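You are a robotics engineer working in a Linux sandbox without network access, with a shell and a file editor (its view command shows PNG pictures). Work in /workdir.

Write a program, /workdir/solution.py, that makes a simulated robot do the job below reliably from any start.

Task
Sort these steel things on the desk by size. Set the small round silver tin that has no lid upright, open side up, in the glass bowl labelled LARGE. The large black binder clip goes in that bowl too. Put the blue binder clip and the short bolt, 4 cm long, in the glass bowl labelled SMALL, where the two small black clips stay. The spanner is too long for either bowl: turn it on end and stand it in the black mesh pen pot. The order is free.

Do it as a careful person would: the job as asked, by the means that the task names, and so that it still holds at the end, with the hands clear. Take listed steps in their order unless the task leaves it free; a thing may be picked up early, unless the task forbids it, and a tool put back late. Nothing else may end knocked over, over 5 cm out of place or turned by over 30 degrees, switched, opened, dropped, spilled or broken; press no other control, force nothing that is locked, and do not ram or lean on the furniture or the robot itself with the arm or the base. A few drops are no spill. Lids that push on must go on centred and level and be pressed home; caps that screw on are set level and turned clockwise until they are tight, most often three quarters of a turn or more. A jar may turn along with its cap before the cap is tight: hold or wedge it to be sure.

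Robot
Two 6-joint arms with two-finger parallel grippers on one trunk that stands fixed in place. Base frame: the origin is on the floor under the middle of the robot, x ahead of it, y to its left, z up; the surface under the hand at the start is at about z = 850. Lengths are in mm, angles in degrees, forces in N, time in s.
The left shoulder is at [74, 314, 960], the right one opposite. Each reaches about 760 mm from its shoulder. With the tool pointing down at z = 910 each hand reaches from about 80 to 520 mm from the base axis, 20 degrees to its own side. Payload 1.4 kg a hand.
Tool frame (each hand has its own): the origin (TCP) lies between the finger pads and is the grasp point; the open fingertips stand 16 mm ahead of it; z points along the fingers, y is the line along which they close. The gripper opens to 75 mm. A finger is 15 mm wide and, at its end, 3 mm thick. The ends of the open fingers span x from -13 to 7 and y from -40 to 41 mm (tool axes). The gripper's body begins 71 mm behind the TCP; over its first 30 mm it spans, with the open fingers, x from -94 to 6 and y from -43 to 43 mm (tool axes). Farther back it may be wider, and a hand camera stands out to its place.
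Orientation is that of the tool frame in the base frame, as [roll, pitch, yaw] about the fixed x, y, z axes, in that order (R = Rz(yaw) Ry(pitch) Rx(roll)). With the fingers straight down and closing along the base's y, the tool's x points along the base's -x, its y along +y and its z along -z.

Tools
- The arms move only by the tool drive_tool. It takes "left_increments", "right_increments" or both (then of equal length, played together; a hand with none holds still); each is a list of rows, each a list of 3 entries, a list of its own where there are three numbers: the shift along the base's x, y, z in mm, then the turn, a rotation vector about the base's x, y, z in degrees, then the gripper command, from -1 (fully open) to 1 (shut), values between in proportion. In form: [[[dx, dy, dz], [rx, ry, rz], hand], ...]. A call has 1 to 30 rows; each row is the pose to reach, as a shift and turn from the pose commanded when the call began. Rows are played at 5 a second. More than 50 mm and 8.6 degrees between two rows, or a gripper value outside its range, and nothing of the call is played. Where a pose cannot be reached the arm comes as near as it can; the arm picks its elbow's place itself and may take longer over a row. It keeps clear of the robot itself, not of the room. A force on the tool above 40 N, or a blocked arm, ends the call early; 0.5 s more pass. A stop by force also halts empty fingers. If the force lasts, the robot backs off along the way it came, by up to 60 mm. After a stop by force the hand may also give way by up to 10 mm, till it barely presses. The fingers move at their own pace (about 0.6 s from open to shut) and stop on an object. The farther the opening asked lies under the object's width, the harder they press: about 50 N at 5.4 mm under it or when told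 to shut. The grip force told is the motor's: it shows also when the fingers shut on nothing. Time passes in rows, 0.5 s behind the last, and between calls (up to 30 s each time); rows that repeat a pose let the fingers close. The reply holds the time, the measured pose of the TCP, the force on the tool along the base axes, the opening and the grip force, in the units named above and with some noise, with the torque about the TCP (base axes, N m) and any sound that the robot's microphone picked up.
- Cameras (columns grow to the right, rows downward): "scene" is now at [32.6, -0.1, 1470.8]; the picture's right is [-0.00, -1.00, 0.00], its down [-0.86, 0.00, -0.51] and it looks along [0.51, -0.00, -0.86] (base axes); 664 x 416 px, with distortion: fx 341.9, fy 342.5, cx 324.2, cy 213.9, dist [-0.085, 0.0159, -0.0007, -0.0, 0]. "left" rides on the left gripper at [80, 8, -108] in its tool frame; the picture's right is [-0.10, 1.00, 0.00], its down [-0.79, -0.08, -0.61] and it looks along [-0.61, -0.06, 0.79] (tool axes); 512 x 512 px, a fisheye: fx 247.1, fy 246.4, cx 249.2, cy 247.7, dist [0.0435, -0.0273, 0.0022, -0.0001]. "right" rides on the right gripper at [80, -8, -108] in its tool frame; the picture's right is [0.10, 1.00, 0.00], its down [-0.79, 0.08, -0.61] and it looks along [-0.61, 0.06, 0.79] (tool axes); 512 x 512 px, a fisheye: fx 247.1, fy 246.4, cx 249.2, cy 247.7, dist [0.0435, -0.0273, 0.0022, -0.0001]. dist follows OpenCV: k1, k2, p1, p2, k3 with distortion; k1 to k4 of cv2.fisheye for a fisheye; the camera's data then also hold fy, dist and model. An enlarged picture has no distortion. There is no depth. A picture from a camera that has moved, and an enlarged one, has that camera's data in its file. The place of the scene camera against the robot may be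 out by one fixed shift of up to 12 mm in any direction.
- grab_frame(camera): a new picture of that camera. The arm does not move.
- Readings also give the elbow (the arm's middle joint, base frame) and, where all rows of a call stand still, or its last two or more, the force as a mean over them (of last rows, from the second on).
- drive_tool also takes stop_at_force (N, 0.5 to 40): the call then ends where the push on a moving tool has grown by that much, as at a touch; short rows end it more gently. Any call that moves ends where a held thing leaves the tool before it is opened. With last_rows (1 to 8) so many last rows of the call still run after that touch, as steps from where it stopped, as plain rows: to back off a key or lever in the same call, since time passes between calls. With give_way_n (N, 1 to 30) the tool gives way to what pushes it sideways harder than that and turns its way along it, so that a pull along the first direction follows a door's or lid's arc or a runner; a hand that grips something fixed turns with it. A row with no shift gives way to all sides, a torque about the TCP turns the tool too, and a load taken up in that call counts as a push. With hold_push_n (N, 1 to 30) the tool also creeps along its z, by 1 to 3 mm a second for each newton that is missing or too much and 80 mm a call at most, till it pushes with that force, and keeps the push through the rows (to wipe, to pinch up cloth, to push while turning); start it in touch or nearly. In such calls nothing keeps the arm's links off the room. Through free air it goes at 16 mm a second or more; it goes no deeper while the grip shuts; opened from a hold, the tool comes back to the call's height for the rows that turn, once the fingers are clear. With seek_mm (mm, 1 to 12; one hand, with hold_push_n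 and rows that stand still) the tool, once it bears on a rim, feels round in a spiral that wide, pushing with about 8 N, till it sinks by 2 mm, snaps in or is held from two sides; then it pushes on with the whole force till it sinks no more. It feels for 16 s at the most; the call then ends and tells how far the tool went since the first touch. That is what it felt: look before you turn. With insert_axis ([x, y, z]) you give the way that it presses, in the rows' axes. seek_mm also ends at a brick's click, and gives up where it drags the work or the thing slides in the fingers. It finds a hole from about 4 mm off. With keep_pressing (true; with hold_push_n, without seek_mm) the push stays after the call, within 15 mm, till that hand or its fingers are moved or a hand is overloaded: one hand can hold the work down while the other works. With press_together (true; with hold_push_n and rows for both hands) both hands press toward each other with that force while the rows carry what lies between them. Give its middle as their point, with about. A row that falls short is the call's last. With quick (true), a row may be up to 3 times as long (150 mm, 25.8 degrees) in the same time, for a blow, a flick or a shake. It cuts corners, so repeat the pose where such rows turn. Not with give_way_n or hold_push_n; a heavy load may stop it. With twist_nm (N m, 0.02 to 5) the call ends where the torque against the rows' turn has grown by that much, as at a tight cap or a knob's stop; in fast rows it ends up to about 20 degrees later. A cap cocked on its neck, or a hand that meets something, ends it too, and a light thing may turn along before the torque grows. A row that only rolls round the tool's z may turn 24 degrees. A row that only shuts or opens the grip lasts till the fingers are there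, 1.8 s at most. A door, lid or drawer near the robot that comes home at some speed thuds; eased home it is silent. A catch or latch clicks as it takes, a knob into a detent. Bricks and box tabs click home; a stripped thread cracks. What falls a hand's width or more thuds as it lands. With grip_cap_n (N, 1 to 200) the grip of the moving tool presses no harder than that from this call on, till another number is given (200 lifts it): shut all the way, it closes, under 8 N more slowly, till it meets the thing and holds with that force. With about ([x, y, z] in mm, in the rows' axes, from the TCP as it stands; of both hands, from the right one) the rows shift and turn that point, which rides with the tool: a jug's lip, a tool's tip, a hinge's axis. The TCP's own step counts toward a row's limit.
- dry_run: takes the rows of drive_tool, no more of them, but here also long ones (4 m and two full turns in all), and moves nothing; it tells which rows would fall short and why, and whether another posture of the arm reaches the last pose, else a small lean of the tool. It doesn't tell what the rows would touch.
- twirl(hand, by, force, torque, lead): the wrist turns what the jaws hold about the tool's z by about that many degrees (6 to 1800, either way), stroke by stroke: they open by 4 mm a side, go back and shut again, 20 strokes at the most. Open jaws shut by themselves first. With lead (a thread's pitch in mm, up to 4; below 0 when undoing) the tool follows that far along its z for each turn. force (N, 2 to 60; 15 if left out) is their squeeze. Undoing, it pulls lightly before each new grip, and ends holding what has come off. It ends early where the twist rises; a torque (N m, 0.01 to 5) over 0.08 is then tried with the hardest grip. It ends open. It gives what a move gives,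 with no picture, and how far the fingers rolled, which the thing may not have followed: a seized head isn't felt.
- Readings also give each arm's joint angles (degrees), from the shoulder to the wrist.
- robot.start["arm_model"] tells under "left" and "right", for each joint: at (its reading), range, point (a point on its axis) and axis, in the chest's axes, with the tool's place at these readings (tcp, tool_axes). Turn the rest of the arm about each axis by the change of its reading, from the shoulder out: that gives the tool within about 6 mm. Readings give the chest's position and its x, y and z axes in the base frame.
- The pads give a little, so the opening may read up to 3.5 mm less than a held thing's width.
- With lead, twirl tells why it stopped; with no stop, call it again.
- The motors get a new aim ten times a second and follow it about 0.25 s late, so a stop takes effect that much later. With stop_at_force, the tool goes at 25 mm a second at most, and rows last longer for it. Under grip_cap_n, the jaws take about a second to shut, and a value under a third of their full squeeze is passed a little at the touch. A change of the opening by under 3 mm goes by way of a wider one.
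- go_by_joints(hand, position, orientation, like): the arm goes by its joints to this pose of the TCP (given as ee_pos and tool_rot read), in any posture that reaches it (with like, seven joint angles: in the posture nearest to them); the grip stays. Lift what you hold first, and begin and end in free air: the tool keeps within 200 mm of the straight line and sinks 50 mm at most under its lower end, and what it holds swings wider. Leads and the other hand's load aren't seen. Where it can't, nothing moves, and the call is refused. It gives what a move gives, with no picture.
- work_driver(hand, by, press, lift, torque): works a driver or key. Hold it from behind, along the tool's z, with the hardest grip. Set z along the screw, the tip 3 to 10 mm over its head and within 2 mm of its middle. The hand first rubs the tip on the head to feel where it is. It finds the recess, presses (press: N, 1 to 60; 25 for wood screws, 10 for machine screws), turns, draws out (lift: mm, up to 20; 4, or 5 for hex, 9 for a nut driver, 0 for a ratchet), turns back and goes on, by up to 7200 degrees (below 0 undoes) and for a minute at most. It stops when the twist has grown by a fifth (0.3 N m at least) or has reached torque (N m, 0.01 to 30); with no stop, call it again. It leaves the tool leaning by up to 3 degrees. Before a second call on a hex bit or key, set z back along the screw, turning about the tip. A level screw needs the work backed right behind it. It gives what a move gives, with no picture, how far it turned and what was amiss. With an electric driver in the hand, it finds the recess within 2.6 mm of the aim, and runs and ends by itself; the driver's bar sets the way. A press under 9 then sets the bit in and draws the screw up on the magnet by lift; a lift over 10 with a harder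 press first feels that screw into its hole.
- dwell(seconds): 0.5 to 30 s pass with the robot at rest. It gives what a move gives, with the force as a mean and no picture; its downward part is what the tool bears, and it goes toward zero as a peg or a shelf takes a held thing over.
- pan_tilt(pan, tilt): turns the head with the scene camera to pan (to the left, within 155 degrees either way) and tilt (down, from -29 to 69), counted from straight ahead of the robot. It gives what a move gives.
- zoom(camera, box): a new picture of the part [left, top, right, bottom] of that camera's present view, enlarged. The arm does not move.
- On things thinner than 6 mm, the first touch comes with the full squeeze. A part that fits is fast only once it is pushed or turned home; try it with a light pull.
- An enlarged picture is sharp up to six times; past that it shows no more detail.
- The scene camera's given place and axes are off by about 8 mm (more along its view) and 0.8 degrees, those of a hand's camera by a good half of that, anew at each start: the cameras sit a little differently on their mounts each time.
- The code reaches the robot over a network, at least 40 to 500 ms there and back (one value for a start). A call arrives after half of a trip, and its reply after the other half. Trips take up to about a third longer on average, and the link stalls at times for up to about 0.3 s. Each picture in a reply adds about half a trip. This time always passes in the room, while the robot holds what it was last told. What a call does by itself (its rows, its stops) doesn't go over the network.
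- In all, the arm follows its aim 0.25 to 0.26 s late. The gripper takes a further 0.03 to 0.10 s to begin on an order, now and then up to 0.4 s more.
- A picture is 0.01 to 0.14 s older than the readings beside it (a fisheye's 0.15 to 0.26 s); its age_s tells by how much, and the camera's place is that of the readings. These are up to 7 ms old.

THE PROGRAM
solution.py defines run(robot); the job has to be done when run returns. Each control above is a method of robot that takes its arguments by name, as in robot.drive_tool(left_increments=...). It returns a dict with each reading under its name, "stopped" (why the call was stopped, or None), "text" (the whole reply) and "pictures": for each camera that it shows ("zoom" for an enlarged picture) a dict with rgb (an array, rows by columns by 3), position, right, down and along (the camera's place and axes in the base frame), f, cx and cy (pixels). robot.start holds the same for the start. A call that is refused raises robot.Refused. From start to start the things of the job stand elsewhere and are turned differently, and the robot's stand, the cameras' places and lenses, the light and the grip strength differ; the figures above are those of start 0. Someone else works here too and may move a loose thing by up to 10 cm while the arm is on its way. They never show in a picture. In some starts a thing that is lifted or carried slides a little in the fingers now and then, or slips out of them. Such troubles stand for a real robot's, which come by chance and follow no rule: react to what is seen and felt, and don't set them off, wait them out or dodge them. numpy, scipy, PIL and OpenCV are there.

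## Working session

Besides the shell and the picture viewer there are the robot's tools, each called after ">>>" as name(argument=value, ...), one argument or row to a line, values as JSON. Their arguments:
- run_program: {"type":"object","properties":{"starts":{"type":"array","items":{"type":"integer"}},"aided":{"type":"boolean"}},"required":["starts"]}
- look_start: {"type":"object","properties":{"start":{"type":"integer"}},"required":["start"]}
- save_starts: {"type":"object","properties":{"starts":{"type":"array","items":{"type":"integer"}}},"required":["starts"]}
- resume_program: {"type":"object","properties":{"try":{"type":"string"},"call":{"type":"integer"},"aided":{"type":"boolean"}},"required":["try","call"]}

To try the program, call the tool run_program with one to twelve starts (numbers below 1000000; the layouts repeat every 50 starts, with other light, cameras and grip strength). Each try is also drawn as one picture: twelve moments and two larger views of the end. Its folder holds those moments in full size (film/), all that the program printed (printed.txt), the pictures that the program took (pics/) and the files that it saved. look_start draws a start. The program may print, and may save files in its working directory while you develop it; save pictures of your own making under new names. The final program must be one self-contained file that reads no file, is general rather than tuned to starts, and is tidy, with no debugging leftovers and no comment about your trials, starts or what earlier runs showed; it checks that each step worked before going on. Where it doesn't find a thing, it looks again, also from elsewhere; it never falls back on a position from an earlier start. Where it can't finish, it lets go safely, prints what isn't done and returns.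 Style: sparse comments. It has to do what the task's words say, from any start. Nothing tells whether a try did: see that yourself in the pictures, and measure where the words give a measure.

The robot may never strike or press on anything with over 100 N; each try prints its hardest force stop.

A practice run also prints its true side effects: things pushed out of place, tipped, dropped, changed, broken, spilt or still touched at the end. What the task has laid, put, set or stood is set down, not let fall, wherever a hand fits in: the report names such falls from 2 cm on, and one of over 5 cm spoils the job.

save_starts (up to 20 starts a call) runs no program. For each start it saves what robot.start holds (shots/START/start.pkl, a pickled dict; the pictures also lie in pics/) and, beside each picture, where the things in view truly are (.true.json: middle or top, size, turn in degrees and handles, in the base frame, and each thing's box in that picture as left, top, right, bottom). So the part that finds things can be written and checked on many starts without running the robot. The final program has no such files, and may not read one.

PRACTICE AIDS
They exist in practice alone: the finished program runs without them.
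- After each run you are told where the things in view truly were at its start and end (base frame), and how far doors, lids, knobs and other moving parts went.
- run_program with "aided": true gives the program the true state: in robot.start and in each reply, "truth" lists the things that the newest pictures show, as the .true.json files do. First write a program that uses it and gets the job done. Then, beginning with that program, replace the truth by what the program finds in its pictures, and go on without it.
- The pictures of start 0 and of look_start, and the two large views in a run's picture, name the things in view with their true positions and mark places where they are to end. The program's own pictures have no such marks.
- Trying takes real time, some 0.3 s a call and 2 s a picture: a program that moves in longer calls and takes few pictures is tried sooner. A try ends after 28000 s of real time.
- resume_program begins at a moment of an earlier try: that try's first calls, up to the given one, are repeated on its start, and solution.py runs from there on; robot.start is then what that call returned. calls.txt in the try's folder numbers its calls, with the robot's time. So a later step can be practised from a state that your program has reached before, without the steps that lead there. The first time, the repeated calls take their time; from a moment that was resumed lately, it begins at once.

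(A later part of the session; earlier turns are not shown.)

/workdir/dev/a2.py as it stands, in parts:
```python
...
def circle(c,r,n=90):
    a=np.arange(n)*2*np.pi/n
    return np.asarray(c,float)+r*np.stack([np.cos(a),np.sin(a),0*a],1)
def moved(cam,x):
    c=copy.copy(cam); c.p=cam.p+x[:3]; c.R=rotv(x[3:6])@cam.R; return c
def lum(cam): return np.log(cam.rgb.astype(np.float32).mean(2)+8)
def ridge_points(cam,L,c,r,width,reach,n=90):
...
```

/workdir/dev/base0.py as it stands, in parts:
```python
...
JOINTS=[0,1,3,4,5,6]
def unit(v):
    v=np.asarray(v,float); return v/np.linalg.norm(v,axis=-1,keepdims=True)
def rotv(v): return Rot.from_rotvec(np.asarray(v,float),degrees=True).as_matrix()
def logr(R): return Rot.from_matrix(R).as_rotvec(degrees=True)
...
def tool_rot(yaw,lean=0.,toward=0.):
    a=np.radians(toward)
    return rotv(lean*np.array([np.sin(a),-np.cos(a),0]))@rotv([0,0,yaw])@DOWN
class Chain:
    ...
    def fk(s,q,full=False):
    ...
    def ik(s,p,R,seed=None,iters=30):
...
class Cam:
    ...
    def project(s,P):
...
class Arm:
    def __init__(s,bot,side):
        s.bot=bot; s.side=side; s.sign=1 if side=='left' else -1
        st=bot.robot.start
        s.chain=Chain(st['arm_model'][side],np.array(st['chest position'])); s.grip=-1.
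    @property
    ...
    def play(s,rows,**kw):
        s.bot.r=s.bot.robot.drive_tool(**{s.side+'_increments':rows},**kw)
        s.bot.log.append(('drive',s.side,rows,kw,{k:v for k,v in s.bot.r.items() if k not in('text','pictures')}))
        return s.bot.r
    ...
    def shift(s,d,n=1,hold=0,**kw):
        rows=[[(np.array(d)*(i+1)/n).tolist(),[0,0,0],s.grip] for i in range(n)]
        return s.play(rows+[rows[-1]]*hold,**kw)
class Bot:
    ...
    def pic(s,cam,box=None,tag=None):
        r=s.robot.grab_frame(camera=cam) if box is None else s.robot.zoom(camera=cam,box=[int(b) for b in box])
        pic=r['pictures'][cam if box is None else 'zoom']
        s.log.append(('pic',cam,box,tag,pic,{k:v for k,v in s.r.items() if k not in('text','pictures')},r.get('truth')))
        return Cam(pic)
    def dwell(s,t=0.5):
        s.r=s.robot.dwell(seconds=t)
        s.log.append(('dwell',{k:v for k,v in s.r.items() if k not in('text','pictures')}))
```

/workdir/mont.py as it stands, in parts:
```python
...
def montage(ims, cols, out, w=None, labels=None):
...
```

```bash
cd /workdir; cat > dev/a8.py <<'E'
from a2 import *
out=pickle.load(open('dev/poses2.pkl','rb'))
np.set_printoptions(linewidth=220,suppress=True,precision=1)
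def design(o,ch,kind):
    p,R,pts,ax=[a[0] for a in ch.fk(o['q'],True)]
    J=np.hstack([np.radians(np.cross(ax,p-pts)),ax]).T
    cam=np.array(o['cam']['position']); Z=np.zeros((3,3))
    Mt=np.vstack([R,Z]); Mr=np.vstack([np.radians(np.cross(R.T,p-cam)).T,R])
    cols=[J,Mt,Mr]; pri=[4]*6+[6]*3+[.5]*3
    if 'bt' in kind: cols.append(np.vstack([np.eye(3),Z])); pri+=[15]*3
    if 'br' in kind: cols.append(np.vstack([np.radians(np.cross(np.eye(3),p-pts[0])).T,np.eye(3)])[:,:2]); pri+=[1]*2
    if 'rot' in kind: cols.append(np.vstack([0*ax.T,ax.T])); pri+=[4]*6
    if 'len' in kind: cols.append(np.vstack([np.stack([unit(pts[2]-pts[1]),unit(pts[3]-pts[2]),unit((pts[1]-pts[0])*[1,1,0]),ax[1]],1),np.zeros((3,4))])); pri+=[10]*4
    if 'gain' in kind: cols.append(J*((o['q']-[25,25,60,70,90,0])/57.3)); pri+=[2]*6
    if 'grav' in kind:
        m=[(1,(pts[1]+pts[2])/2,1.5),(2,(pts[2]+pts[3])/2,1.),(3,pts[3],.45),(4,pts[4],.4),(5,(pts[5]+p)/2-R[:,0]*20,.75)]
        tau=np.array([sum(w*9.81*np.cross(c-pts[j],[0,0,-1])@ax[j]/1000 for k,c,w in m if k>=j) for j in range(6)])
        cols.append((J*tau)[:,1:5]); pri+=[.2,.2,1,1]
    return np.hstack(cols),np.array(pri,float),J
for kind in ['bt','len','rot','bt grav','len grav']:
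    print('==',kind)
    for run in ['004_start0','004_start1','004_start3']:
        for side in('left','right'):
            os_=[o for o in out if o['run']==run and o['side']==side and o['score']>.5]
            ch=Chain(os_[0]['model'],np.array([0,0,960.]))
            A=[];b=[];raw=[]
            for o in os_:
                D,pri,J=design(o,ch,kind); C=np.linalg.inv(o['H'])*4+np.diag([.3]*3+[.05]*3)**2
                Wt=np.linalg.cholesky(np.linalg.inv(C)).T
                A.append(Wt@D); b.append(Wt@o['x']); raw.append((D,o['x']))
            A=np.vstack(A+[np.diag(1/pri)]); b=np.concatenate(b+[0*pri])
            r=least_squares(lambda t:A@t-b,0*pri,jac=lambda t:A,loss='linear'); th=r.x
            e=np.array([x-D@th for D,x in raw])
            print(run[9:],side[0],'%3.0f'%r.cost,np.sqrt((e**2).mean(0)),'off',th[:6],'mount',th[6:12],th[12:24])
E
python3 dev/a8.py
```

```text
== bt
0 l 143 [0.8 0.9 1.1 0.2 0.2 0.2] off [ 0.4  0.6 -0.4 -0.5  0.9  1.6] mount [-1.7 -2.  -9.1  0.  -0.6  0. ] [-2.4 -0.   0.1]
0 r 186 [0.9 1.2 1.  0.2 0.2 0.2] off [-0.1  1.3 -2.7  5.1  0.5 -1.9] mount [ 2.5  1.6 -2.2 -0.2 -0.6 -0.1] [ 13.1   3.6 -10.7]
1 l 169 [1.3 1.2 0.8 0.3 0.3 0.2] off [-0.1  0.4  0.   3.5 -1.1 -0. ] mount [ 2.1  1.8 -5.8  0.1 -0.4 -0.1] [16.5  1.7 -2.8]
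1 r 130 [0.6 0.9 0.5 0.3 0.2 0.1] off [-0.4  1.  -0.7  1.1 -0.1  1.7] mount [-4.8  1.5 -2.8  0.1 -0.5  0. ] [0.4 1.  1.2]
3 l 202 [0.9 1.3 1.2 0.2 0.2 0.2] off [-0.   0.4 -0.2  4.1 -0.9  4.1] mount [  6.8   2.6 -10.7  -0.1  -0.4  -0.1] [18.5  5.9 -1.8]
3 r 279 [1.6 1.3 1.2 0.2 0.3 0.2] off [-0.5  1.8 -3.9  7.4 -0.7 -6.8] mount [ 4.4  2.5 -1.8 -0.2 -0.6 -0.1] [ 18.5   6.9 -15.4]
== len
0 l 120 [0.8 0.8 0.7 0.1 0.2 0.2] off [ 0.5  1.4 -1.1 -0.7  0.9  1.7] mount [-2.2 -2.1 -8.2  0.  -0.6  0. ] [  2.1   4.5 -11.9  -0.4]
0 r 296 [1.1 2.  1.  0.2 0.2 0.2] off [-0.4  2.  -2.6  4.4  0.3 -2.2] mount [ 2.   1.7  3.5 -0.2 -0.7 -0. ] [-1.2 -1.1  8.5 -0.9]
1 l 297 [1.3 2.  0.8 0.3 0.3 0.2] off [ 0.3  0.8  0.   3.  -0.9  0.3] mount [ 1.9  1.1 -2.2  0.1 -0.4 -0.1] [ 2.9  2.8  6.3 11.3]
1 r 127 [0.6 0.8 0.6 0.3 0.2 0.1] off [-0.4  1.4 -1.   1.  -0.1  1.7] mount [-5.1  1.4 -1.8  0.1 -0.5  0. ] [ 2.1  3.4 -5.9  1.2]
3 l 350 [0.9 2.  1.  0.2 0.2 0.2] off [ 0.3  1.2 -0.3  3.4 -0.7  4.4] mount [ 6.4  1.9 -6.5  0.  -0.3 -0.2] [ 5.8  4.1  2.1 16.1]
3 r 547 [2.  2.4 1.5 0.2 0.3 0.2] off [-1.1  3.2 -3.8  5.9 -0.9 -7.3] mount [ 3.1  2.3  7.2 -0.2 -0.6 -0.1] [-0.4  4.3  3.5  1.7]
== rot
0 l 127 [0.9 0.9 1.  0.1 0.3 0.2] off [ 0.7  0.7 -0.7  0.3  1.3  1.3] mount [-2.  -2.9 -9.6 -0.1 -0.6  0. ] [-0.2 -0.2 -0.2 -0.2 -0.4  0.3]
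0 r 276 [1.  1.9 1.3 0.2 0.2 0.2] off [-0.8  2.5 -2.8  3.1 -0.5 -0.6] mount [ 2.  -0.2  4.1 -0.3 -0.7  0. ] [ 1.7  0.3  0.3  0.3  1.5 -0.5]
1 l 397 [2.  2.1 1.4 0.3 0.5 0.1] off [-1.   0.7 -0.1  0.8 -0.6 -0.3] mount [ 1.5  1.5 -0.9 -0.1 -0.3 -0.1] [ 1.   0.8  0.8  0.8 -0.4  0.3]
1 r 127 [0.7 1.  0.6 0.3 0.2 0.1] off [-0.5  1.1 -0.9  1.1 -0.7  1.3] mount [-4.9  1.6 -3.2  0.  -0.5  0. ] [0.6 0.  0.  0.  0.8 0.8]
3 l 530 [1.5 2.7 1.5 0.3 0.3 0.2] off [-1.5  0.8 -0.3  1.2 -0.6  1.7] mount [ 6.6  2.2 -6.7  0.  -0.3 -0.1] [ 1.6  0.8  0.8  0.8 -0.1  2.5]
3 r 542 [2.  2.3 1.9 0.2 0.3 0.2] off [-1.3  3.4 -3.9  4.3 -2.  -3.2] mount [ 3.1 -0.6  7.4 -0.3 -0.6 -0. ] [ 1.6  0.5  0.5  0.5  1.6 -2.9]
== bt grav
0 l  99 [0.9 0.7 0.9 0.2 0.3 0.2] off [ 0.3 -2.3 -0.5 -0.4  0.9  1.5] mount [-3.2 -1.9 -4.2  0.  -0.4  0. ] [ 0.6 -2.5  0.6  0.2  0.2  0.2  1. ]
0 r 176 [1.  1.1 0.9 0.2 0.2 0.2] off [-0.1  0.9  0.2  3.9  0.5 -2. ] mount [ 2.3  1.6 -0.1 -0.2 -0.6 -0.1] [12.5  3.3 -6.5  0.  -0.3  0.7  0.4]
1 l 147 [1.6 1.2 0.9 0.3 0.4 0.2] off [-0.1 -2.1  1.7  3.  -1.1 -0.1] mount [ 1.   1.9 -1.8  0.1 -0.2 -0.1] [19.  -0.  -0.8  0.1 -0.   0.3  1.1]
1 r 106 [0.7 0.7 0.6 0.2 0.2 0.1] off [-0.3 -0.8 -1.5  1.4 -0.1  1.8] mount [-5.5  1.3  2.6  0.  -0.3  0. ] [2.6 1.3 1.6 0.1 0.2 0.3 1.4]
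3 l 167 [1.  1.4 1.1 0.3 0.3 0.2] off [-0.1 -2.5  1.6  3.8 -0.9  4. ] mount [ 5.8  3.1 -8.2  0.  -0.3 -0.1] [22.5  3.  -2.   0.1 -0.   0.2  0.2]
3 r 259 [1.8 1.1 1.1 0.2 0.3 0.2] off [-0.5  0.3 -1.5  6.3 -0.7 -6.8] mount [ 3.9  2.3  2.  -0.3 -0.5 -0.1] [ 20.    6.9 -11.9   0.1  -0.2   0.8   0.6]
== len grav
0 l 104 [0.9 0.7 0.8 0.1 0.2 0.2] off [ 0.4 -1.1 -2.1 -0.   0.9  1.6] mount [-3.1 -2.  -4.4  0.  -0.4  0. ] [ 0.5  0.1 -1.6 -1.   0.1  0.3  0.1  0.9]
0 r 258 [1.  1.9 1.  0.2 0.2 0.2] off [-0.5  3.8 -1.5  3.3  0.3 -2.3] mount [ 1.8  1.8  6.  -0.1 -0.6 -0. ] [ 2.8  2.1 -1.5 -0.2 -0.1 -0.3  1.2  0.4]
1 l 279 [1.6 1.8 1.  0.3 0.4 0.1] off [ 0.3 -1.4  1.7  2.7 -0.9  0.3] mount [ 0.9  1.1  2.9  0.2 -0.2 -0.1] [ 3.1  2.6 10.1 11.4  0.1 -0.1  1.   0.8]
1 r 112 [0.7 0.7 0.6 0.2 0.2 0.1] off [-0.5 -0.3 -2.3  1.7 -0.1  1.6] mount [-5.6  1.2  3.2  0.  -0.3  0. ] [ 1.1  1.5 -0.4  1.3  0.1  0.2  0.3  1.3]
3 l 321 [1.  1.8 1.1 0.3 0.3 0.2] off [ 0.4 -1.1  2.5  2.8 -0.6  4.4] mount [ 5.5  2.  -2.5  0.1 -0.3 -0.2] [ 5.3  4.3  6.8 16.4  0.1 -0.3  1.1  0. ]
3 r 497 [1.9 2.3 1.4 0.2 0.3 0.2] off [-1.2  3.6 -0.6  4.2 -1.  -7.5] mount [ 2.9  2.4 10.5 -0.2 -0.5 -0.1] [ 2.8  9.3 -4.8  2.7 -0.  -0.5  1.7  0.3]
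```

```bash
cd /workdir; cat > dev/exp2.py <<'E'
def run(robot):
    b=Bot(robot); a=b.arms['right']; rec=[]
    for k in b.arms.values(): k.shift([0,0,120],4)
    def absolute(p,R):
        b.r=robot.go_by_joints(hand='right',position=list(map(float,p)),orientation=Rot.from_matrix(R).as_euler('xyz',degrees=True).tolist())
        a.cp,a.cR=np.array(p,float),R; note('abs')
    def note(tag): rec.append((tag,a.cp.copy(),a.cR.copy(),{k:v for k,v in b.r.items() if k not in('text','pictures','truth')}))
    def go(p,R=None,n=1,hold=0,tag='',**kw):
        R=a.cR if R is None else R; d=np.array(p)-a.cp; w=logr(R@a.cR.T)
        rows=[[(d*(i+1)/n).tolist(),(w*(i+1)/n).tolist(),a.grip] for i in range(n)]
        a.play(rows+[rows[-1]]*hold,**kw); a.cp,a.cR=np.array(p,float),R; note(tag)
    b.r=robot.pan_tilt(pan=-20,tilt=45)
    P=np.array([480,-200,1170.]); v=unit(P-[48,-20,1490]); z=unit(np.array([1,0,0])-v*v[0]); y=np.cross(z,v)
    R=np.column_stack([v,y,z])
    def shot(tag,w=.33):
        b.dwell(); c=b.pic('scene'); u=c.project(a.p-a.R[:,2]*60); w=c.f[0]*w
        b.pic('scene',[u[0]-w,u[1]-w*.625,u[0]+w,u[1]+w*.625],tag=tag)
        u=c.project(a.p-a.R[:,2]*25); w*=.5
        b.pic('scene',[u[0]-w,u[1]-w*.625,u[0]+w,u[1]+w*.625],tag=tag); b.pic('right',tag=tag)
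    absolute(P,R); shot('front')
    a.grip=1.; go(P,hold=4); shot('frontshut')
    go(P,R@rotv([0,0,90]),8); shot('side')
    a.grip=0.; go(P,R@rotv([0,0,-90]),16); shot('side2')
    absolute([430,-330,960],tool_rot(0,15,0))
    for t in range(2):
        for d,n in (([0,0,-1.5],8),([0,0,1.5],10),([1.5,0,0],7),([-1.5,0,0],9),([0,1.5,0],7),([0,-1.5,0],9)):
            for i in range(n): go(a.cp+d,tag='step')
        if t==0: go([560,-330,960],tool_rot(50,30,0),10)
    go([430,-330,900],tool_rot(0,15,0),10)
    go([430,-330,875],n=3)
    for i in range(16): go(a.cp+[0,0,-1.5],tag='touch')
    b.pic('right',tag='touch')
    for i in range(14): go(a.cp+[0,0,2],tag='untouch')
    go([430,-330,900],n=3); go([430,-330,880],n=3)
    go([430,-330,850],n=15,stop_at_force=5,tag='stop5'); b.dwell(); note('after')
    go(a.cp+[0,0,0],tag='after'); go(a.cp+[0,0,20],n=2,tag='after')
    pickle.dump((b.log,rec),open('log.pkl','wb'))
E
cat dev/base0.py dev/exp2.py > solution.py
```

```text
(no output)
```

>>> run_program(
  starts=[0],
)

```text
start 0: the program crashed; ended at 5 s after 4 calls; force stops 0; side effects: none; picture: runs/005_start0/film.png
truly, at the start (base frame, mm): silver disc tin middle [476.0, 340.0, 859.0], turned -1.0 degrees; LARGE bowl top [548.0, 189.0, 856.0], turned -7.0 degrees; large binder clip middle [389.0, 251.0, 857.0], turned 139.0 degrees; glass bowl middle [548.0, 189.0, 878.0], turned -7.0 degrees; blue binder clip middle [440.0, -184.0, 854.0], turned 117.0 degrees; glass bowl middle [541.0, -74.0, 878.0], turned -109.0 degrees; small bolt middle [370.0, -88.0, 856.0], turned -162.0 degrees; spanner middle [371.0, 133.0, 854.0], turned 92.0 degrees; pen pot middle [503.0, 60.0, 899.0], turned 6.0 degrees; blue binder clip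 lever middle [425.0, -191.0, 855.0], turned to -0.0 degrees (shut 0.0, open 160.0); blue binder clip lever middle [425.0, -191.0, 852.0], turned to -0.0 degrees (shut 0.0, open 160.0); blue binder clip jaw middle [440.0, -184.0, 856.0], turned to -0.0 degrees (shut 0.0, open 38.0); small binder clip jaw middle [555.0, -94.0, 867.0], turned to -0.0 degrees (shut 0.0, open 38.0); usb stick middle [650.0, -500.0, 854.0], turned -65.0 degrees; large binder clip jaw middle [389.0, 250.0, 860.0], turned to -0.0 degrees (shut 0.0, open 38.0); large binder clip lever middle [371.0, 229.0, 857.0], turned to -0.0 degrees (shut 0.0, open 160.0)
truly, at the end (base frame, mm): silver disc tin middle [476.0, 340.0, 859.0], turned -1.0 degrees; LARGE bowl top [548.0, 189.0, 856.0], turned -7.0 degrees; large binder clip middle [389.0, 251.0, 857.0], turned 139.0 degrees; glass bowl middle [548.0, 189.0, 878.0], turned -7.0 degrees; glass bowl middle [541.0, -74.0, 878.0], turned -109.0 degrees; small bolt middle [370.0, -88.0, 856.0], turned -162.0 degrees; spanner middle [371.0, 133.0, 854.0], turned 92.0 degrees; pen pot middle [503.0, 60.0, 899.0], turned 6.0 degrees; blue binder clip jaw middle [440.0, -184.0, 856.0], turned to -0.0 degrees (shut 0.0, open 38.0); small binder clip jaw middle [555.0, -94.0, 867.0], turned to -0.0 degrees (shut 0.0, open 38.0); foam screen wiper middle [680.0, -420.0, 865.0]; large binder clip jaw middle [389.0, 250.0, 860.0], turned to -0.0 degrees (shut 0.0, open 38.0); large binder clip lever middle [371.0, 229.0, 857.0], turned to -0.0 degrees (shut 0.0, open 160.0); large binder clip lever middle [371.0, 229.0, 852.0], turned to -0.0 degrees (shut 0.0, open 160.0); pick-up magnet middle [640.0, 470.0, 872.0], turned -90.0 degrees; kitchen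 scale tare button middle [664.0, 545.0, 869.0], slid to -0.0 (shut 0.0, open 2.0)
truly, parts that move: blue binder clip lever turns from 0 (shut) to 160 (open) degrees: -0 at the start, -0 to -0 on the way, -0 at the end; blue binder clip lever turns from 0 (shut) to 160 (open) degrees: -0 at the start, -0 to -0 on the way, -0 at the end; blue binder clip jaw turns from 0 (shut) to 38 (open) degrees: -0 at the start, -0 to -0 on the way, -0 at the end; small binder clip jaw turns from 0 (shut) to 38 (open) degrees: -0 at the start, -0 to -0 on the way, -0 at the end; large binder clip jaw turns from 0 (shut) to 38 (open) degrees: -0 at the start, -0 to -0 on the way, -0 at the end; large binder clip lever turns from 0 (shut) to 160 (open) degrees: -0 at the start, -0 to -0 on the way, -0 at the end; large binder clip lever turns from 0 (shut) to 160 (open) degrees: -0 at the start, -0 to -0 on the way, -0 at the end; large binder clip lever turns from 0 (shut) to 160 (open) degrees: -0 at the start, -0 to -0 on the way, -0 at the end
Traceback (most recent call last):
  File "solution.py", line 123, in run
    absolute(P,R); shot('front')
    ~~~~~~~~^^^^^
  File "solution.py", line 108, in absolute
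    b.r=robot.go_by_joints(hand='right',position=list(map(float,p)),orientation=Rot.from_matrix(R).as_euler('xyz',degrees=True).tolist())
        ~~~~~~~~~~~~~~~~~~^^^^^^^^^^^^^^^^^^^^^^^^^^^^^^^^^^^^^^^^^^^^^^^^^^^^^^^^^^^^^^^^^^^^^^^^^^^^^^^^^^^^^^^^^^^^^^^^^^^^^^^^^^^^^^^
Refused: it found no way there; nothing moved
```

```bash
cd /workdir; python3 - <<'E'
s=open('dev/exp2.py').read()
s=s.replace("    def note(tag)","""    def joint(p,R):
        q0=a.chain.ik(a.cp,a.cR,a.q)[0][0]; q1,e=a.chain.ik(p,R,iters=80); print(q1.round(),e.round(1))
        n=int(np.abs(q1-q0).max()/3)+1; ps,Rs=a.chain.fk(q0+np.arange(1,n+1)[:,None]/n*(q1-q0))
        for k in range(0,n,30):
            a.play([[(x-a.cp).tolist(),logr(r@a.cR.T).tolist(),a.grip] for x,r in zip(ps[k:k+30],Rs[k:k+30])]); a.cp,a.cR=ps[k:k+30][-1],Rs[k:k+30][-1]
        note('joint')
    def note(tag)""")
s=s.replace("absolute(P,R); shot","absolute([400,-300,1050],tool_rot(0,20,0)); joint(P,R); shot").replace("absolute([430,-330,960],tool_rot(0,15,0))","joint([400,-300,1050],tool_rot(0,20,0)); joint([430,-330,960],tool_rot(0,15,0))")
s=s.replace("P=np.array([480,-200,1170.])","P=np.array([520,-200,1190.])").replace("go(P,R@rotv([0,0,90]),8)","go(a.cp,R@rotv([0,0,90]),12)").replace("go(P,R@rotv([0,0,-90]),16)","go(a.cp,R,12); go(a.cp,R@rotv([0,0,-90]),12)").replace("go(P,hold=4)","go(a.cp,hold=4)").replace("go([560,-330,960],tool_rot(50,30,0),10)","joint([560,-330,960],tool_rot(50,30,0))").replace("go([430,-330,900],tool_rot(0,15,0),10)","joint([430,-330,960],tool_rot(0,15,0)); go([430,-330,900],n=4)")
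open('dev/exp2.py','w').write(s)
import sys; sys.path.insert(0,'dev')
from base0 import *
d=pickle.load(open('shots/0/start.pkl','rb')); ch=Chain(d['arm_model']['right'],np.array([0,0,960.]))
P=np.array([520,-200,1190.]); v=unit(P-[48,-20,1490]); z=unit(np.array([1,0,0])-v*v[0]); y=np.cross(z,v)
print(ch.ik(P,np.column_stack([v,y,z]),iters=80))
E
cat dev/base0.py dev/exp2.py > solution.py
```

```text
(array([[  7.82063045,  14.8690251 , 132.95015696, -88.        ,
         70.81988762, -25.92762685]]), array([96.39638908]))
```

```bash
cd /workdir; python3 - <<'E'
import sys; sys.path.insert(0,'dev')
from base0 import *
d=pickle.load(open('shots/0/start.pkl','rb')); ch=Chain(d['arm_model']['right'],np.array([0,0,960.]))
for P in ([560,-200,1100],[600,-200,1150],[640,-200,1180],[620,-250,1100]):
    P=np.array(P,float); v=unit(P-[48,-20,1490]); z=unit(np.array([1,0,0])-v*v[0]); y=np.cross(z,v)
    for sg in (1,):
        q,e=ch.ik(P,np.column_stack([v,y,z]),iters=80); print(P,q.round(),e.round())
for P in ([380,-60,1080],[420,-40,1100],[350,-60,1100]):
    P=np.array(P,float); v=unit(P-[48,-20,1490]); z=unit(np.array([0.2,1,0])-v*(v@[.2,1,0])); y=np.cross(z,v)
    q,e=ch.ik(P,np.column_stack([v,y,z]),iters=80); print(P,q.round(),e.round())
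E
```

```text
[ 560. -200. 1100.] [[  9.  33. 139. -88.  78. -23.]] [228.]
[ 600. -200. 1150.] [[  7.  36. 115. -88.  72. -22.]] [133.]
[ 640. -200. 1180.] [[  5.  43.  95. -88.  67. -21.]] [72.]
[ 620. -250. 1100.] [[ -0.  43. 115. -88.  66. -20.]] [159.]
[ 380.  -60. 1080.] [[ 17.  -9. 141. -47.  26. -35.]] [0.]
[ 420.  -40. 1100.] [[ 17.   1. 130. -51.  25. -35.]] [0.]
[ 350.  -60. 1100.] [[ 19. -18. 142. -38.  29. -35.]] [0.]
```

```bash
cd /workdir; sed -i 's/P=np.array(\[520,-200,1190.\])/P=np.array([420,-40,1100.])/; s/z=unit(np.array(\[1,0,0\])-v\*v\[0\])/z=unit(np.array([0.2,1,0])-v*(v@[.2,1,0]))/; s/pan=-20,tilt=45/pan=-15,tilt=45/; s/go(a.cp,R@rotv(\[0,0,-90\]),12)/go(a.cp,R@rotv([0,0,-70]),12)/' dev/exp2.py; cat dev/base0.py dev/exp2.py > solution.py
```

```text
(no output)
```

>>> run_program(
  starts=[0],
  aided=true,
)

```text
start 0: the program ran to its end; ended at 201 s after 174 calls; force stops 0; side effects: none; picture: runs/006_start0/film.png
truly, at the start (base frame, mm): silver disc tin middle [476.0, 340.0, 859.0], turned -1.0 degrees; LARGE bowl top [548.0, 189.0, 856.0], turned -7.0 degrees; large binder clip middle [389.0, 251.0, 857.0], turned 139.0 degrees; glass bowl middle [548.0, 189.0, 878.0], turned -7.0 degrees; blue binder clip middle [440.0, -184.0, 854.0], turned 117.0 degrees; glass bowl middle [541.0, -74.0, 878.0], turned -109.0 degrees; small bolt middle [370.0, -88.0, 856.0], turned -162.0 degrees; spanner middle [371.0, 133.0, 854.0], turned 92.0 degrees; pen pot middle [503.0, 60.0, 899.0], turned 6.0 degrees; blue binder clip lever middle [425.0, -191.0, 855.0], turned to -0.0 degrees (shut 0.0, open 160.0); blue binder clip lever middle [425.0, -191.0, 852.0], turned to -0.0 degrees (shut 0.0, open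 160.0); blue binder clip jaw middle [440.0, -184.0, 856.0], turned to -0.0 degrees (shut 0.0, open 38.0); small binder clip jaw middle [555.0, -94.0, 867.0], turned to -0.0 degrees (shut 0.0, open 38.0); usb stick middle [650.0, -500.0, 854.0], turned -65.0 degrees; large binder clip jaw middle [389.0, 250.0, 860.0], turned to -0.0 degrees (shut 0.0, open 38.0); large binder clip lever middle [371.0, 229.0, 857.0], turned to -0.0 degrees (shut 0.0, open 160.0)
truly, at the end (base frame, mm): silver disc tin middle [476.0, 340.0, 859.0], turned -1.0 degrees; LARGE bowl top [548.0, 189.0, 856.0], turned -7.0 degrees; large binder clip middle [389.0, 251.0, 857.0], turned 139.0 degrees; glass bowl middle [548.0, 189.0, 878.0], turned -7.0 degrees; blue binder clip middle [440.0, -184.0, 854.0], turned 117.0 degrees; glass bowl middle [541.0, -74.0, 878.0], turned -109.0 degrees; small bolt middle [370.0, -88.0, 856.0], turned -162.0 degrees; spanner middle [371.0, 133.0, 854.0], turned 92.0 degrees; pen pot middle [503.0, 60.0, 899.0], turned 6.0 degrees; blue binder clip lever middle [425.0, -191.0, 855.0], turned to -0.0 degrees (shut 0.0, open 160.0); blue binder clip lever middle [425.0, -191.0, 852.0], turned to -0.0 degrees (shut 0.0, open 160.0); blue binder clip jaw middle [440.0, -184.0, 856.0], turned to -0.0 degrees (shut 0.0, open 38.0); small binder clip jaw middle [555.0, -94.0, 867.0], turned to -0.0 degrees (shut 0.0, open 38.0); foam screen wiper middle [680.0, -420.0, 865.0]; usb stick middle [650.0, -500.0, 854.0], turned -65.0 degrees; large binder clip jaw middle [389.0, 250.0, 860.0], turned to -0.0 degrees (shut 0.0, open 38.0)
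truly, parts that move: blue binder clip lever turns from 0 (shut) to 160 (open) degrees: -0 at the start, -0 to -0 on the way, -0 at the end; blue binder clip lever turns from 0 (shut) to 160 (open) degrees: -0 at the start, -0 to -0 on the way, -0 at the end; blue binder clip jaw turns from 0 (shut) to 38 (open) degrees: -0 at the start, -0 to -0 on the way, -0 at the end; small binder clip jaw turns from 0 (shut) to 38 (open) degrees: -0 at the start, -0 to -0 on the way, -0 at the end; large binder clip jaw turns from 0 (shut) to 38 (open) degrees: -0 at the start, -0 to -0 on the way, -0 at the end; large binder clip lever turns from 0 (shut) to 160 (open) degrees: -0 at the start, -0 to -0 on the way, -0 at the end; large binder clip lever turns from 0 (shut) to 160 (open) degrees: -0 at the start, -0 to -0 on the way, -0 at the end; large binder clip lever turns from 0 (shut) to 160 (open) degrees: -0 at the start, -0 to -0 on the way, -0 at the end
[[ 18.   1. 130. -51.  25. -35.]] [0.]
[[ 0.  8. 80. 72. 90.  0.]] [0.]
[[-5. 18. 88. 59. 89. -4.]] [0.]
[[  0.  30.  75.  45.  90. -50.]] [0.]
[[-5. 18. 88. 59. 89. -4.]] [0.]
```

```bash
cd /workdir; cat > dev/a9.py <<'E'
from a2 import *
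np.set_printoptions(linewidth=220,suppress=True,precision=2)
log,rec=pickle.load(open('runs/006_start0/log.pkl','rb'))
ch=Chain(log[0][1]['arm_model']['right'],np.array([0,0,960.]))
ims=[]
for e in log:
    if e[0]=='pic' and e[1]=='scene' and e[3]: ims.append(e[4]['rgb'][...,::-1])
ims=[np.clip(255*(i/255.)**.6,0,255).astype(np.uint8) for i in ims]
montage(ims,2,'v/a.png')
for k,(tag,cp,cR,r) in enumerate(rec):
    q=np.array(r['right_joint angles'])[JOINTS]; p=np.array(r['right_ee_pos']); R=Rot.from_euler('xyz',r['right_tool_rot'],degrees=True).as_matrix()
    qc=ch.ik(cp,cR,q)[0][0]; qq=ch.ik(p,R,q)[0][0]
    if tag in('touch','untouch','stop5','after') or (tag=='step' and k<45): print(tag,cp.round(1),p,np.round(qc-qq,1),r['right_contact_force'],r['stopped'] or '')
E
python3 dev/a9.py
```

```text
step [ 430.  -330.   958.5] [ 430.  -329.4  963.4] [-0.2  0.6  0.2 -0.2 -0.2 -0.4] [2.9, -0.3, 2.3] 
step [ 430. -330.  957.] [ 430.7 -329.3  962.4] [-0.2  0.6  0.4 -0.3 -0.2 -0.4] [0.2, 1.0, 2.4] 
step [ 430.  -330.   955.5] [ 430.9 -329.6  961. ] [-0.1  0.5  0.5 -0.3 -0.2 -0.3] [0.9, 0.2, 1.0] 
step [ 430. -330.  954.] [ 430.5 -329.9  958.8] [-0.1  0.5  0.4 -0.3 -0.2 -0.3] [-2.1, 0.7, 1.2] 
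step [ 430.  -330.   952.5] [ 429.8 -329.5  956.1] [-0.1  0.6  0.  -0.1 -0.3 -0.3] [-0.7, 1.2, -0.2] 
step [ 430. -330.  951.] [ 430.1 -329.3  956. ] [-0.2  0.6  0.3 -0.3 -0.3 -0.4] [0.7, 0.6, 0.3] 
step [ 430.  -330.   949.5] [ 430.5 -329.3  954.7] [-0.2  0.6  0.4 -0.3 -0.2 -0.3] [-0.1, 0.7, 2.5] 
step [ 430. -330.  948.] [ 430.5 -329.8  954.1] [-0.1  0.7  0.5 -0.4 -0.2 -0.3] [-0.3, 0.2, 0.7] 
step [ 430.  -330.   949.5] [ 430.4 -329.8  954.1] [-0.1  0.7  0.1 -0.1 -0.2 -0.3] [-0.9, 1.3, 0.8] 
step [ 430. -330.  951.] [ 430.4 -329.8  954.2] [-0.1  0.6 -0.2  0.2 -0.2 -0.3] [-1.9, 0.3, 0.2] 
step [ 430.  -330.   952.5] [ 429.7 -329.7  954.1] [-0.1  0.6 -0.4  0.4 -0.2 -0.3] [-4.2, 1.2, -1.5] 
step [ 430. -330.  954.] [ 429.3 -329.9  954.3] [-0.1  0.6 -0.7  0.6 -0.2 -0.3] [-9.0, 1.6, -3.7] 
step [ 430.  -330.   955.5] [ 429.9 -329.9  956. ] [-0.1  0.5 -0.6  0.6 -0.2 -0.3] [-5.4, 1.4, -2.1] 
step [ 430. -330.  957.] [ 430.3 -330.1  957.7] [-0.1  0.4 -0.4  0.5 -0.2 -0.3] [-3.2, 0.7, -1.5] 
step [ 430.  -330.   958.5] [ 430.9 -330.1  959.8] [-0.1  0.4 -0.3  0.5 -0.2 -0.3] [-4.3, 1.2, -2.0] 
step [ 430. -330.  960.] [ 430.4 -330.   960.1] [-0.1  0.4 -0.5  0.7 -0.2 -0.3] [-4.3, 0.9, -1.3] 
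step [ 430.  -330.   961.5] [ 429.6 -329.8  960.7] [-0.1  0.4 -0.7  0.6 -0.3 -0.3] [-4.0, 1.0, -1.5] 
step [ 430. -330.  963.] [ 429.5 -329.8  962. ] [-0.1  0.4 -0.8  0.7 -0.3 -0.3] [-4.1, 1.1, -2.4] 
step [ 431.5 -330.   963. ] [ 430.9 -329.9  962.7] [-0.1  0.6 -0.9  0.8 -0.2 -0.3] [-5.1, 0.4, -2.3] 
step [ 433. -330.  963.] [ 432.4 -330.1  963.6] [-0.   0.7 -0.9  0.8 -0.2 -0.2] [-4.8, 0.2, -0.8] 
step [ 434.5 -330.   963. ] [ 433.5 -329.8  962.9] [-0.1  0.7 -1.   0.8 -0.2 -0.3] [-4.3, 0.6, -2.7] 
step [ 436. -330.  963.] [ 435.1 -329.7  963. ] [-0.1  0.8 -1.1  0.9 -0.2 -0.3] [-4.2, 0.7, -1.5] 
step [ 437.5 -330.   963. ] [ 436.7 -329.9  964.4] [-0.1  0.8 -0.8  0.6 -0.2 -0.3] [-5.0, 0.3, -1.0] 
step [ 439. -330.  963.] [ 438.3 -330.1  964.8] [-0.   0.9 -0.8  0.7 -0.2 -0.1] [-5.1, -0.2, -2.4] 
step [ 440.5 -330.   963. ] [ 440.  -330.2  964.9] [-0.   0.7 -0.6  0.5 -0.2 -0.2] [-2.8, 0.3, -0.6] 
step [ 439. -330.  963.] [ 440.  -329.8  965.3] [-0.1  0.5 -0.2  0.4 -0.2 -0.2] [4.8, -1.1, 2.7] 
step [ 437.5 -330.   963. ] [ 438.5 -330.4  963.6] [-0.   0.1  0.   0.2 -0.2 -0.2] [2.5, -0.4, 1.6] 
step [ 436. -330.  963.] [ 436.8 -329.9  961.6] [-0.1 -0.3  0.1  0.1 -0.2 -0.3] [4.5, 0.2, 1.2] 
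step [ 434.5 -330.   963. ] [ 433.7 -330.2  959.6] [-0.  -0.4 -0.2  0.  -0.2 -0.2] [5.1, -0.2, 1.8] 
step [ 433. -330.  963.] [ 432.5 -330.   958.9] [-0.1 -0.5 -0.3  0.1 -0.2 -0.2] [4.7, -0.9, 1.6] 
step [ 431.5 -330.   963. ] [ 431.7 -329.7  960.2] [-0.1 -0.5  0.1 -0.1 -0.2 -0.3] [5.0, -0.3, 1.8] 
step [ 430. -330.  963.] [ 429.7 -329.9  960.3] [-0.1 -0.4 -0.  -0.  -0.2 -0.3] [5.1, 0.6, 1.3] 
step [ 428.5 -330.   963. ] [ 428.6 -329.8  960. ] [-0.1 -0.5  0.   0.  -0.2 -0.3] [4.8, -1.0, 2.3] 
step [ 427. -330.  963.] [ 427.6 -329.8  960. ] [-0.1 -0.7  0.3 -0.2 -0.2 -0.3] [4.5, 0.0, 0.7] 
step [ 427.  -328.5  963. ] [ 426.9 -329.4  960. ] [ 0.1 -0.6  0.1 -0.1 -0.2 -0.1] [0.5, -0.1, -0.5] 
step [ 427. -327.  963.] [ 426.6 -328.4  960.2] [ 0.2 -0.5  0.1 -0.2 -0.1  0.1] [3.4, -0.5, -0.5] 
step [ 427.  -325.5  963. ] [ 427.2 -326.7  960.1] [ 0.1 -0.6  0.1 -0.  -0.2 -0.1] [3.4, -0.4, 0.4] 
touch [ 430.  -330.   873.5] [ 431.  -329.8  878.7] [-0.1  0.6  0.3 -0.5 -0.1  0.2] [-0.7, -0.3, 2.2] 
touch [ 430. -330.  872.] [ 430.7 -330.   876.8] [-0.1  0.7  0.2 -0.3 -0.1  0.2] [0.2, 0.7, 3.3] 
touch [ 430.  -330.   870.5] [ 431.1 -330.   875.7] [-0.1  0.6  0.4 -0.5 -0.1  0.2] [0.0, 0.7, 1.7] 
touch [ 430. -330.  869.] [ 431.2 -330.   873.8] [-0.1  0.6  0.3 -0.4 -0.1  0.2] [-1.4, 0.1, 2.2] 
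touch [ 430.  -330.   867.5] [ 430.8 -330.   872.7] [-0.1  0.8  0.1 -0.3 -0.1  0.3] [-0.4, 0.0, 1.9] 
touch [ 430. -330.  866.] [ 431.1 -330.1  871. ] [-0.1  0.6  0.3 -0.4 -0.1  0.2] [-1.0, -0.4, 2.4] 
touch [ 430.  -330.   864.5] [ 431.1 -329.7  869.1] [-0.1  0.6  0.3 -0.3 -0.1  0.3] [-3.4, -0.7, 2.6] 
touch [ 430. -330.  863.] [ 431.1 -330.   869.1] [-0.1  0.7  0.5 -0.6 -0.1  0.2] [-1.1, 0.1, 2.8] 
touch [ 430.  -330.   861.5] [ 431.1 -330.1  869. ] [-0.1  0.8  0.6 -0.9 -0.1  0.2] [0.2, 0.6, 3.9] 
touch [ 430. -330.  860.] [ 431.1 -330.1  868.9] [-0.1  0.9  0.8 -1.2 -0.1  0.2] [0.2, 0.8, 4.5] 
touch [ 430.  -330.   858.5] [ 431.2 -329.4  868.7] [-0.2  1.1  1.  -1.5 -0.1  0.2] [1.9, -0.7, 7.5] 
touch [ 430. -330.  857.] [ 431.2 -330.   868.7] [-0.1  1.2  1.2 -1.8 -0.1  0.2] [0.2, -1.0, 7.0] 
touch [ 430.  -330.   855.5] [ 431.2 -330.   868.6] [-0.1  1.3  1.3 -2.1 -0.1  0.2] [1.7, 1.0, 7.5] 
touch [ 430. -330.  854.] [ 431.2 -330.   868.6] [-0.1  1.4  1.5 -2.4 -0.1  0.2] [0.8, -0.4, 8.2] 
touch [ 430.  -330.   852.5] [ 431.2 -330.   868.5] [-0.1  1.6  1.7 -2.7 -0.1  0.2] [-0.3, 0.6, 9.0] 
touch [ 430. -330.  851.] [ 431.3 -330.   868.4] [-0.1  1.7  1.9 -3.  -0.1  0.2] [1.9, -0.6, 10.2] 
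untouch [ 430. -330.  853.] [ 431.2 -330.5  868.5] [ 0.   1.6  1.5 -2.5  0.   0.2] [1.2, -0.1, 9.6] 
untouch [ 430. -330.  855.] [ 431.2 -330.2  868.6] [-0.   1.4  1.3 -2.1  0.   0.3] [1.0, -0.4, 7.7] 
untouch [ 430. -330.  857.] [ 431.2 -330.1  868.8] [-0.   1.3  1.1 -1.7  0.   0.3] [0.2, -0.1, 6.3] 
untouch [ 430. -330.  859.] [ 431.2 -330.   868.9] [-0.   1.1  0.8 -1.3  0.   0.2] [0.3, 0.0, 5.6] 
untouch [ 430. -330.  861.] [ 431.2 -329.8  869.1] [-0.1  0.9  0.6 -0.9  0.   0.2] [-1.4, -0.4, 4.4] 
untouch [ 430. -330.  863.] [ 431.2 -330.2  869.2] [-0.   0.8  0.4 -0.5  0.   0.3] [-1.7, 0.9, 3.4] 
untouch [ 430. -330.  865.] [ 431.2 -329.9  869.3] [-0.1  0.5  0.3 -0.3  0.   0.2] [-1.7, 0.9, 2.0] 
untouch [ 430. -330.  867.] [ 431.2 -329.8  869.5] [-0.1  0.4  0.   0.1  0.   0.2] [-2.9, 1.0, -0.4] 
untouch [ 430. -330.  869.] [ 430.8 -329.9  869.6] [-0.   0.3 -0.3  0.5  0.   0.2] [-1.0, 0.1, 0.5] 
untouch [ 430. -330.  871.] [ 429.  -329.6  869.6] [-0.1  0.2 -0.6  0.5 -0.   0.2] [-2.7, 0.1, -1.4] 
untouch [ 430. -330.  873.] [ 428.7 -329.5  870.6] [-0.1 -0.  -0.6  0.5  0.1  0.2] [-2.6, 0.2, -0.7] 
untouch [ 430. -330.  875.] [ 428.3 -329.5  871.9] [-0.1 -0.1 -0.5  0.4  0.   0.2] [-1.6, -0.2, -2.2] 
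untouch [ 430. -330.  877.] [ 428.5 -330.1  873.2] [ 0.  -0.3 -0.4  0.4  0.   0.2] [-2.0, 0.6, -1.7] 
untouch [ 430. -330.  879.] [ 427.7 -329.4  873.6] [-0.1 -0.4 -0.7  0.5  0.   0.2] [-1.2, -0.6, -2.0] 
stop5 [ 430. -330.  850.] [ 431.1 -330.5  869.6] [ 0.1  1.9  2.1 -3.5  0.1  0.2] [-7.0, 0.1, -1.5] stopped in row 11 (right hand): the force on the tool changed by as much as was asked; the commanded pose now lies on the row's line, as far along as the tool got
after [ 430. -330.  850.] [ 431.  -330.1  869.7] [-0.   1.9  2.1 -3.5 -0.   0.2] [-1.2, 0.3, 0.4] 
after [ 430. -330.  850.] [ 431.  -330.1  869.7] [-0.   1.9  2.1 -3.5 -0.   0.2] [-0.9, -0.5, 0.0] 
after [ 430. -330.  870.] [ 427.6 -329.1  880.7] [-0.1  0.5  2.  -3.5  0.1  0.2] [-1.7, 0.0, -4.9] 
```

View /workdir/v/a.png

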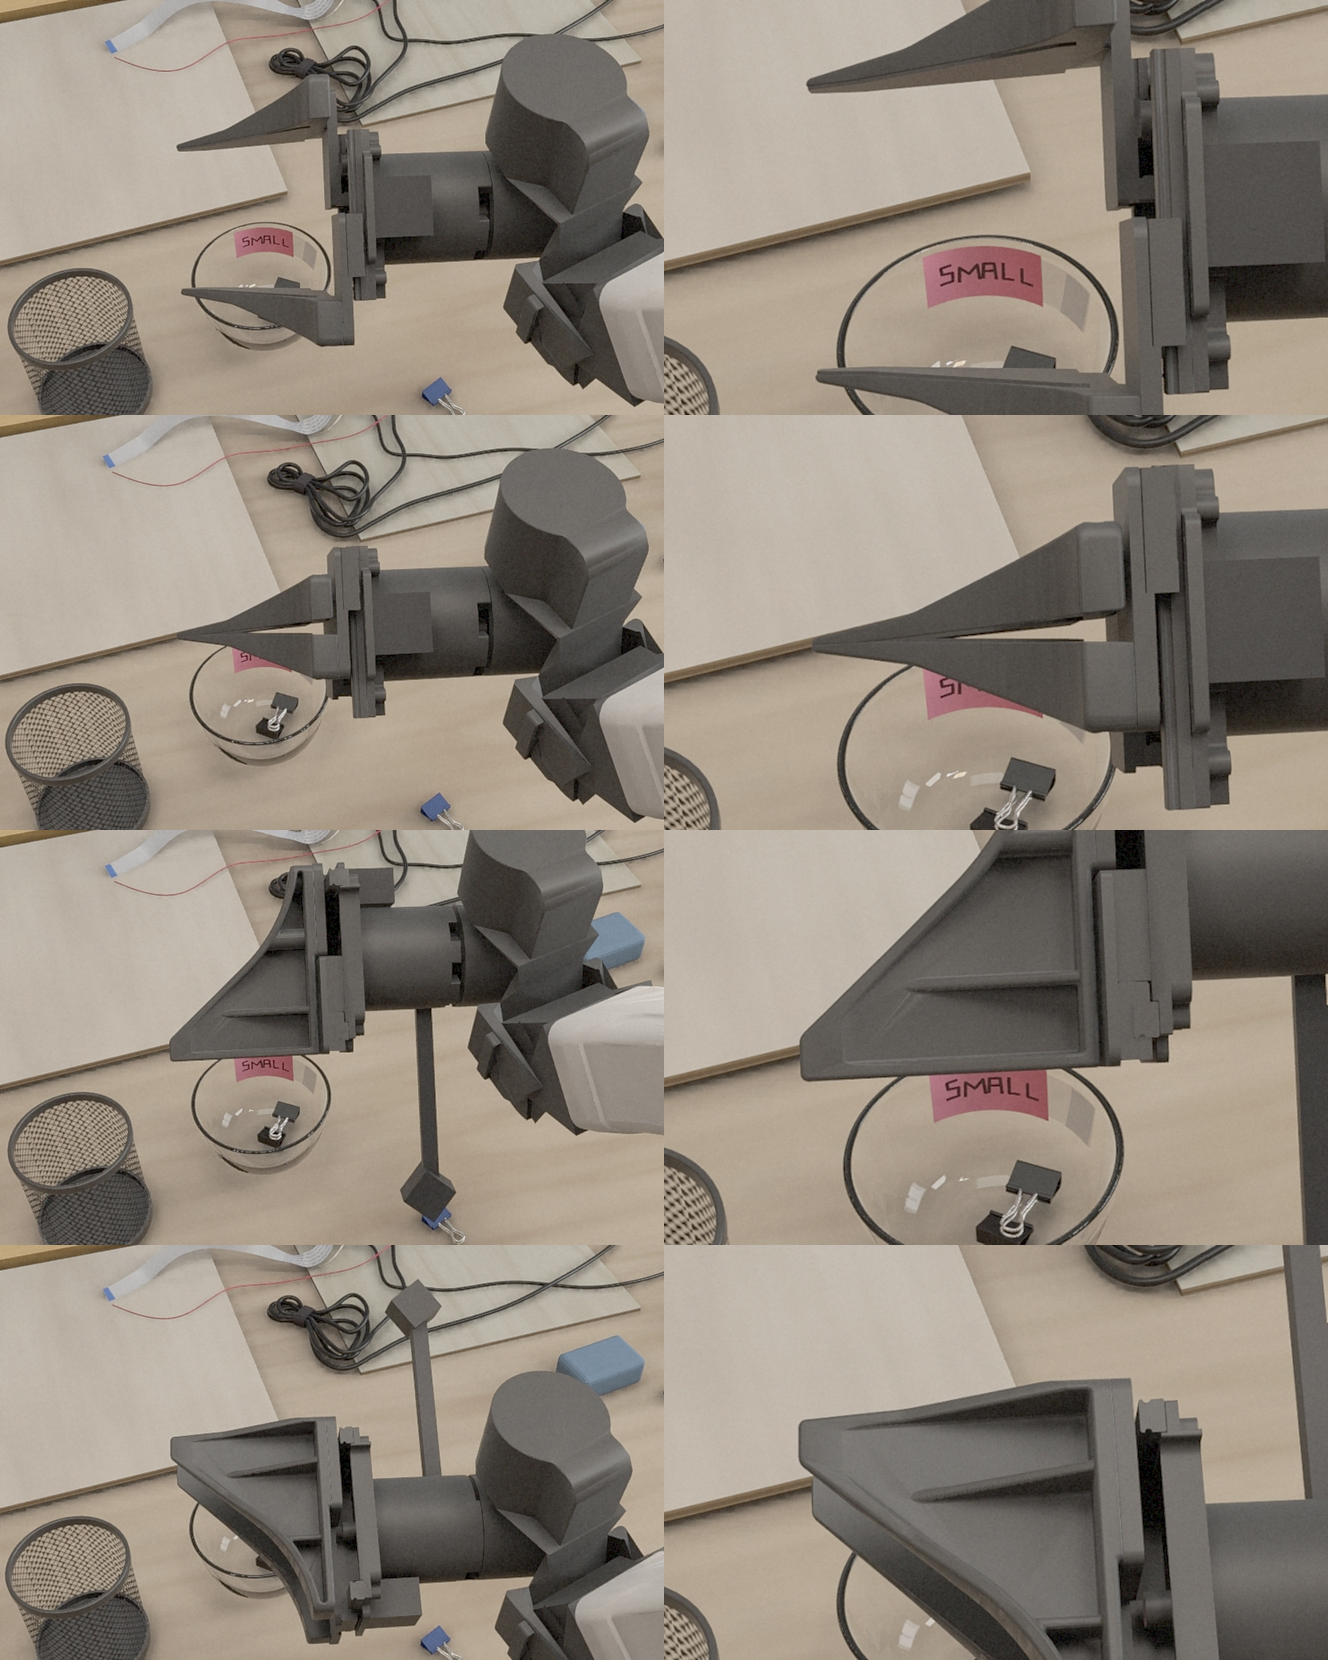

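```bash
cd /workdir; cat > dev/a10.py <<'E'
from a2 import *
import json
np.set_printoptions(linewidth=220,suppress=True,precision=2)
def load(f):
    d=json.load(open(f+'.json')); d['rgb']=cv2.imread(f+'.png')[...,::-1].copy(); return Cam(d)
cs=[load(f'runs/003_start0/pics/00{k}_zoom') for k in range(1,7)]
rings=[([548,189,904.5],51,3),([503,60,946],38,4.5),([541,-74,904.5],51,3)]
x=np.array([16.84,-6.2,-4.49,-0.4,0.56,0.45,0,0,0])
for reach in (20,10,5,3):
    obs=[(c,k)+ridge_points(moved(c,x),lum(c),*r,reach,180) for k,(c,r) in enumerate(zip(cs[1:4],rings))]
    def res(z):
        o=[]
        for c,k,P,u,n in obs:
            C=np.array(rings[k][0]); P=C+(P-C)*(1+z[7 if k==1 else 6]/rings[k][1])+[0,0,z[8]*(k==1)]
            o.append(((moved(c,z).project(P)-u)*n).sum(1))
        return np.concatenate(o)
    r=least_squares(res,x,loss='cauchy',f_scale=.5); x=r.x
print(x,np.median(np.abs(r.fun)))
cs=[moved(c,x) for c in cs]
def ortho(c,ctr,yaw,w,h,res):
    a=np.arange(-w,w,res); b=np.arange(h,-h,-res); A,B=np.meshgrid(a,b); R=rotv([0,0,yaw])
    u=c.project(np.stack([A,B,0*A],-1)@R.T+ctr).astype(np.float32); im=cv2.remap(c.rgb,u[...,0],u[...,1],cv2.INTER_CUBIC)[...,::-1]
    im=np.clip(255*(im/200.)**.8,0,255).astype(np.uint8).copy()
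    for v in np.arange(-90,91,10):
        k=int((v+w)/res); im[::4,k:k+1]=(0,255,0) if v==0 else (0,160,0); k=int((h-v)/res)
        if k>=0: im[k:k+1,::4]=(0,255,0) if v==0 else (0,160,0)
    return im
a=ortho(cs[4],[371,133,855],92,95,20,1/7)
b=np.hstack([ortho(cs[4],[389,251,857],139,30,45,1/6),ortho(cs[5],[440,-184,854],117,20,30,1/9),ortho(cs[5],[370,-88,855],-162,33.5,30,1/9)])
im=cv2.resize(np.clip(255*(cs[1].rgb[...,::-1]/200.)**.8,0,255).astype(np.uint8),None,fx=2,fy=2)
im2=im.copy()
for r_,z in ((22,850),(30,852),(38,859),(44,868),(48,880),(50.5,892)):
    for u in cs[1].project(circle([548,189,z],r_,70))*2+.5: cv2.circle(im2,tuple(int(v) for v in u),1,(0,255,0),-1)
c=np.hstack([im[60:780,320:1010],im2[60:780,320:1010]])
W=1380; pad=lambda i:np.pad(i,((0,0),(0,max(0,W-i.shape[1])),(0,0)))[:,:W]
cv2.imwrite('v/a.png',np.vstack([pad(a),pad(b),pad(c)]))
E
python3 dev/a10.py
```

```text
[14.74 -4.22 -5.55 -0.46  0.47  0.44  0.07  0.55 -1.97] 0.40875498592025195
```

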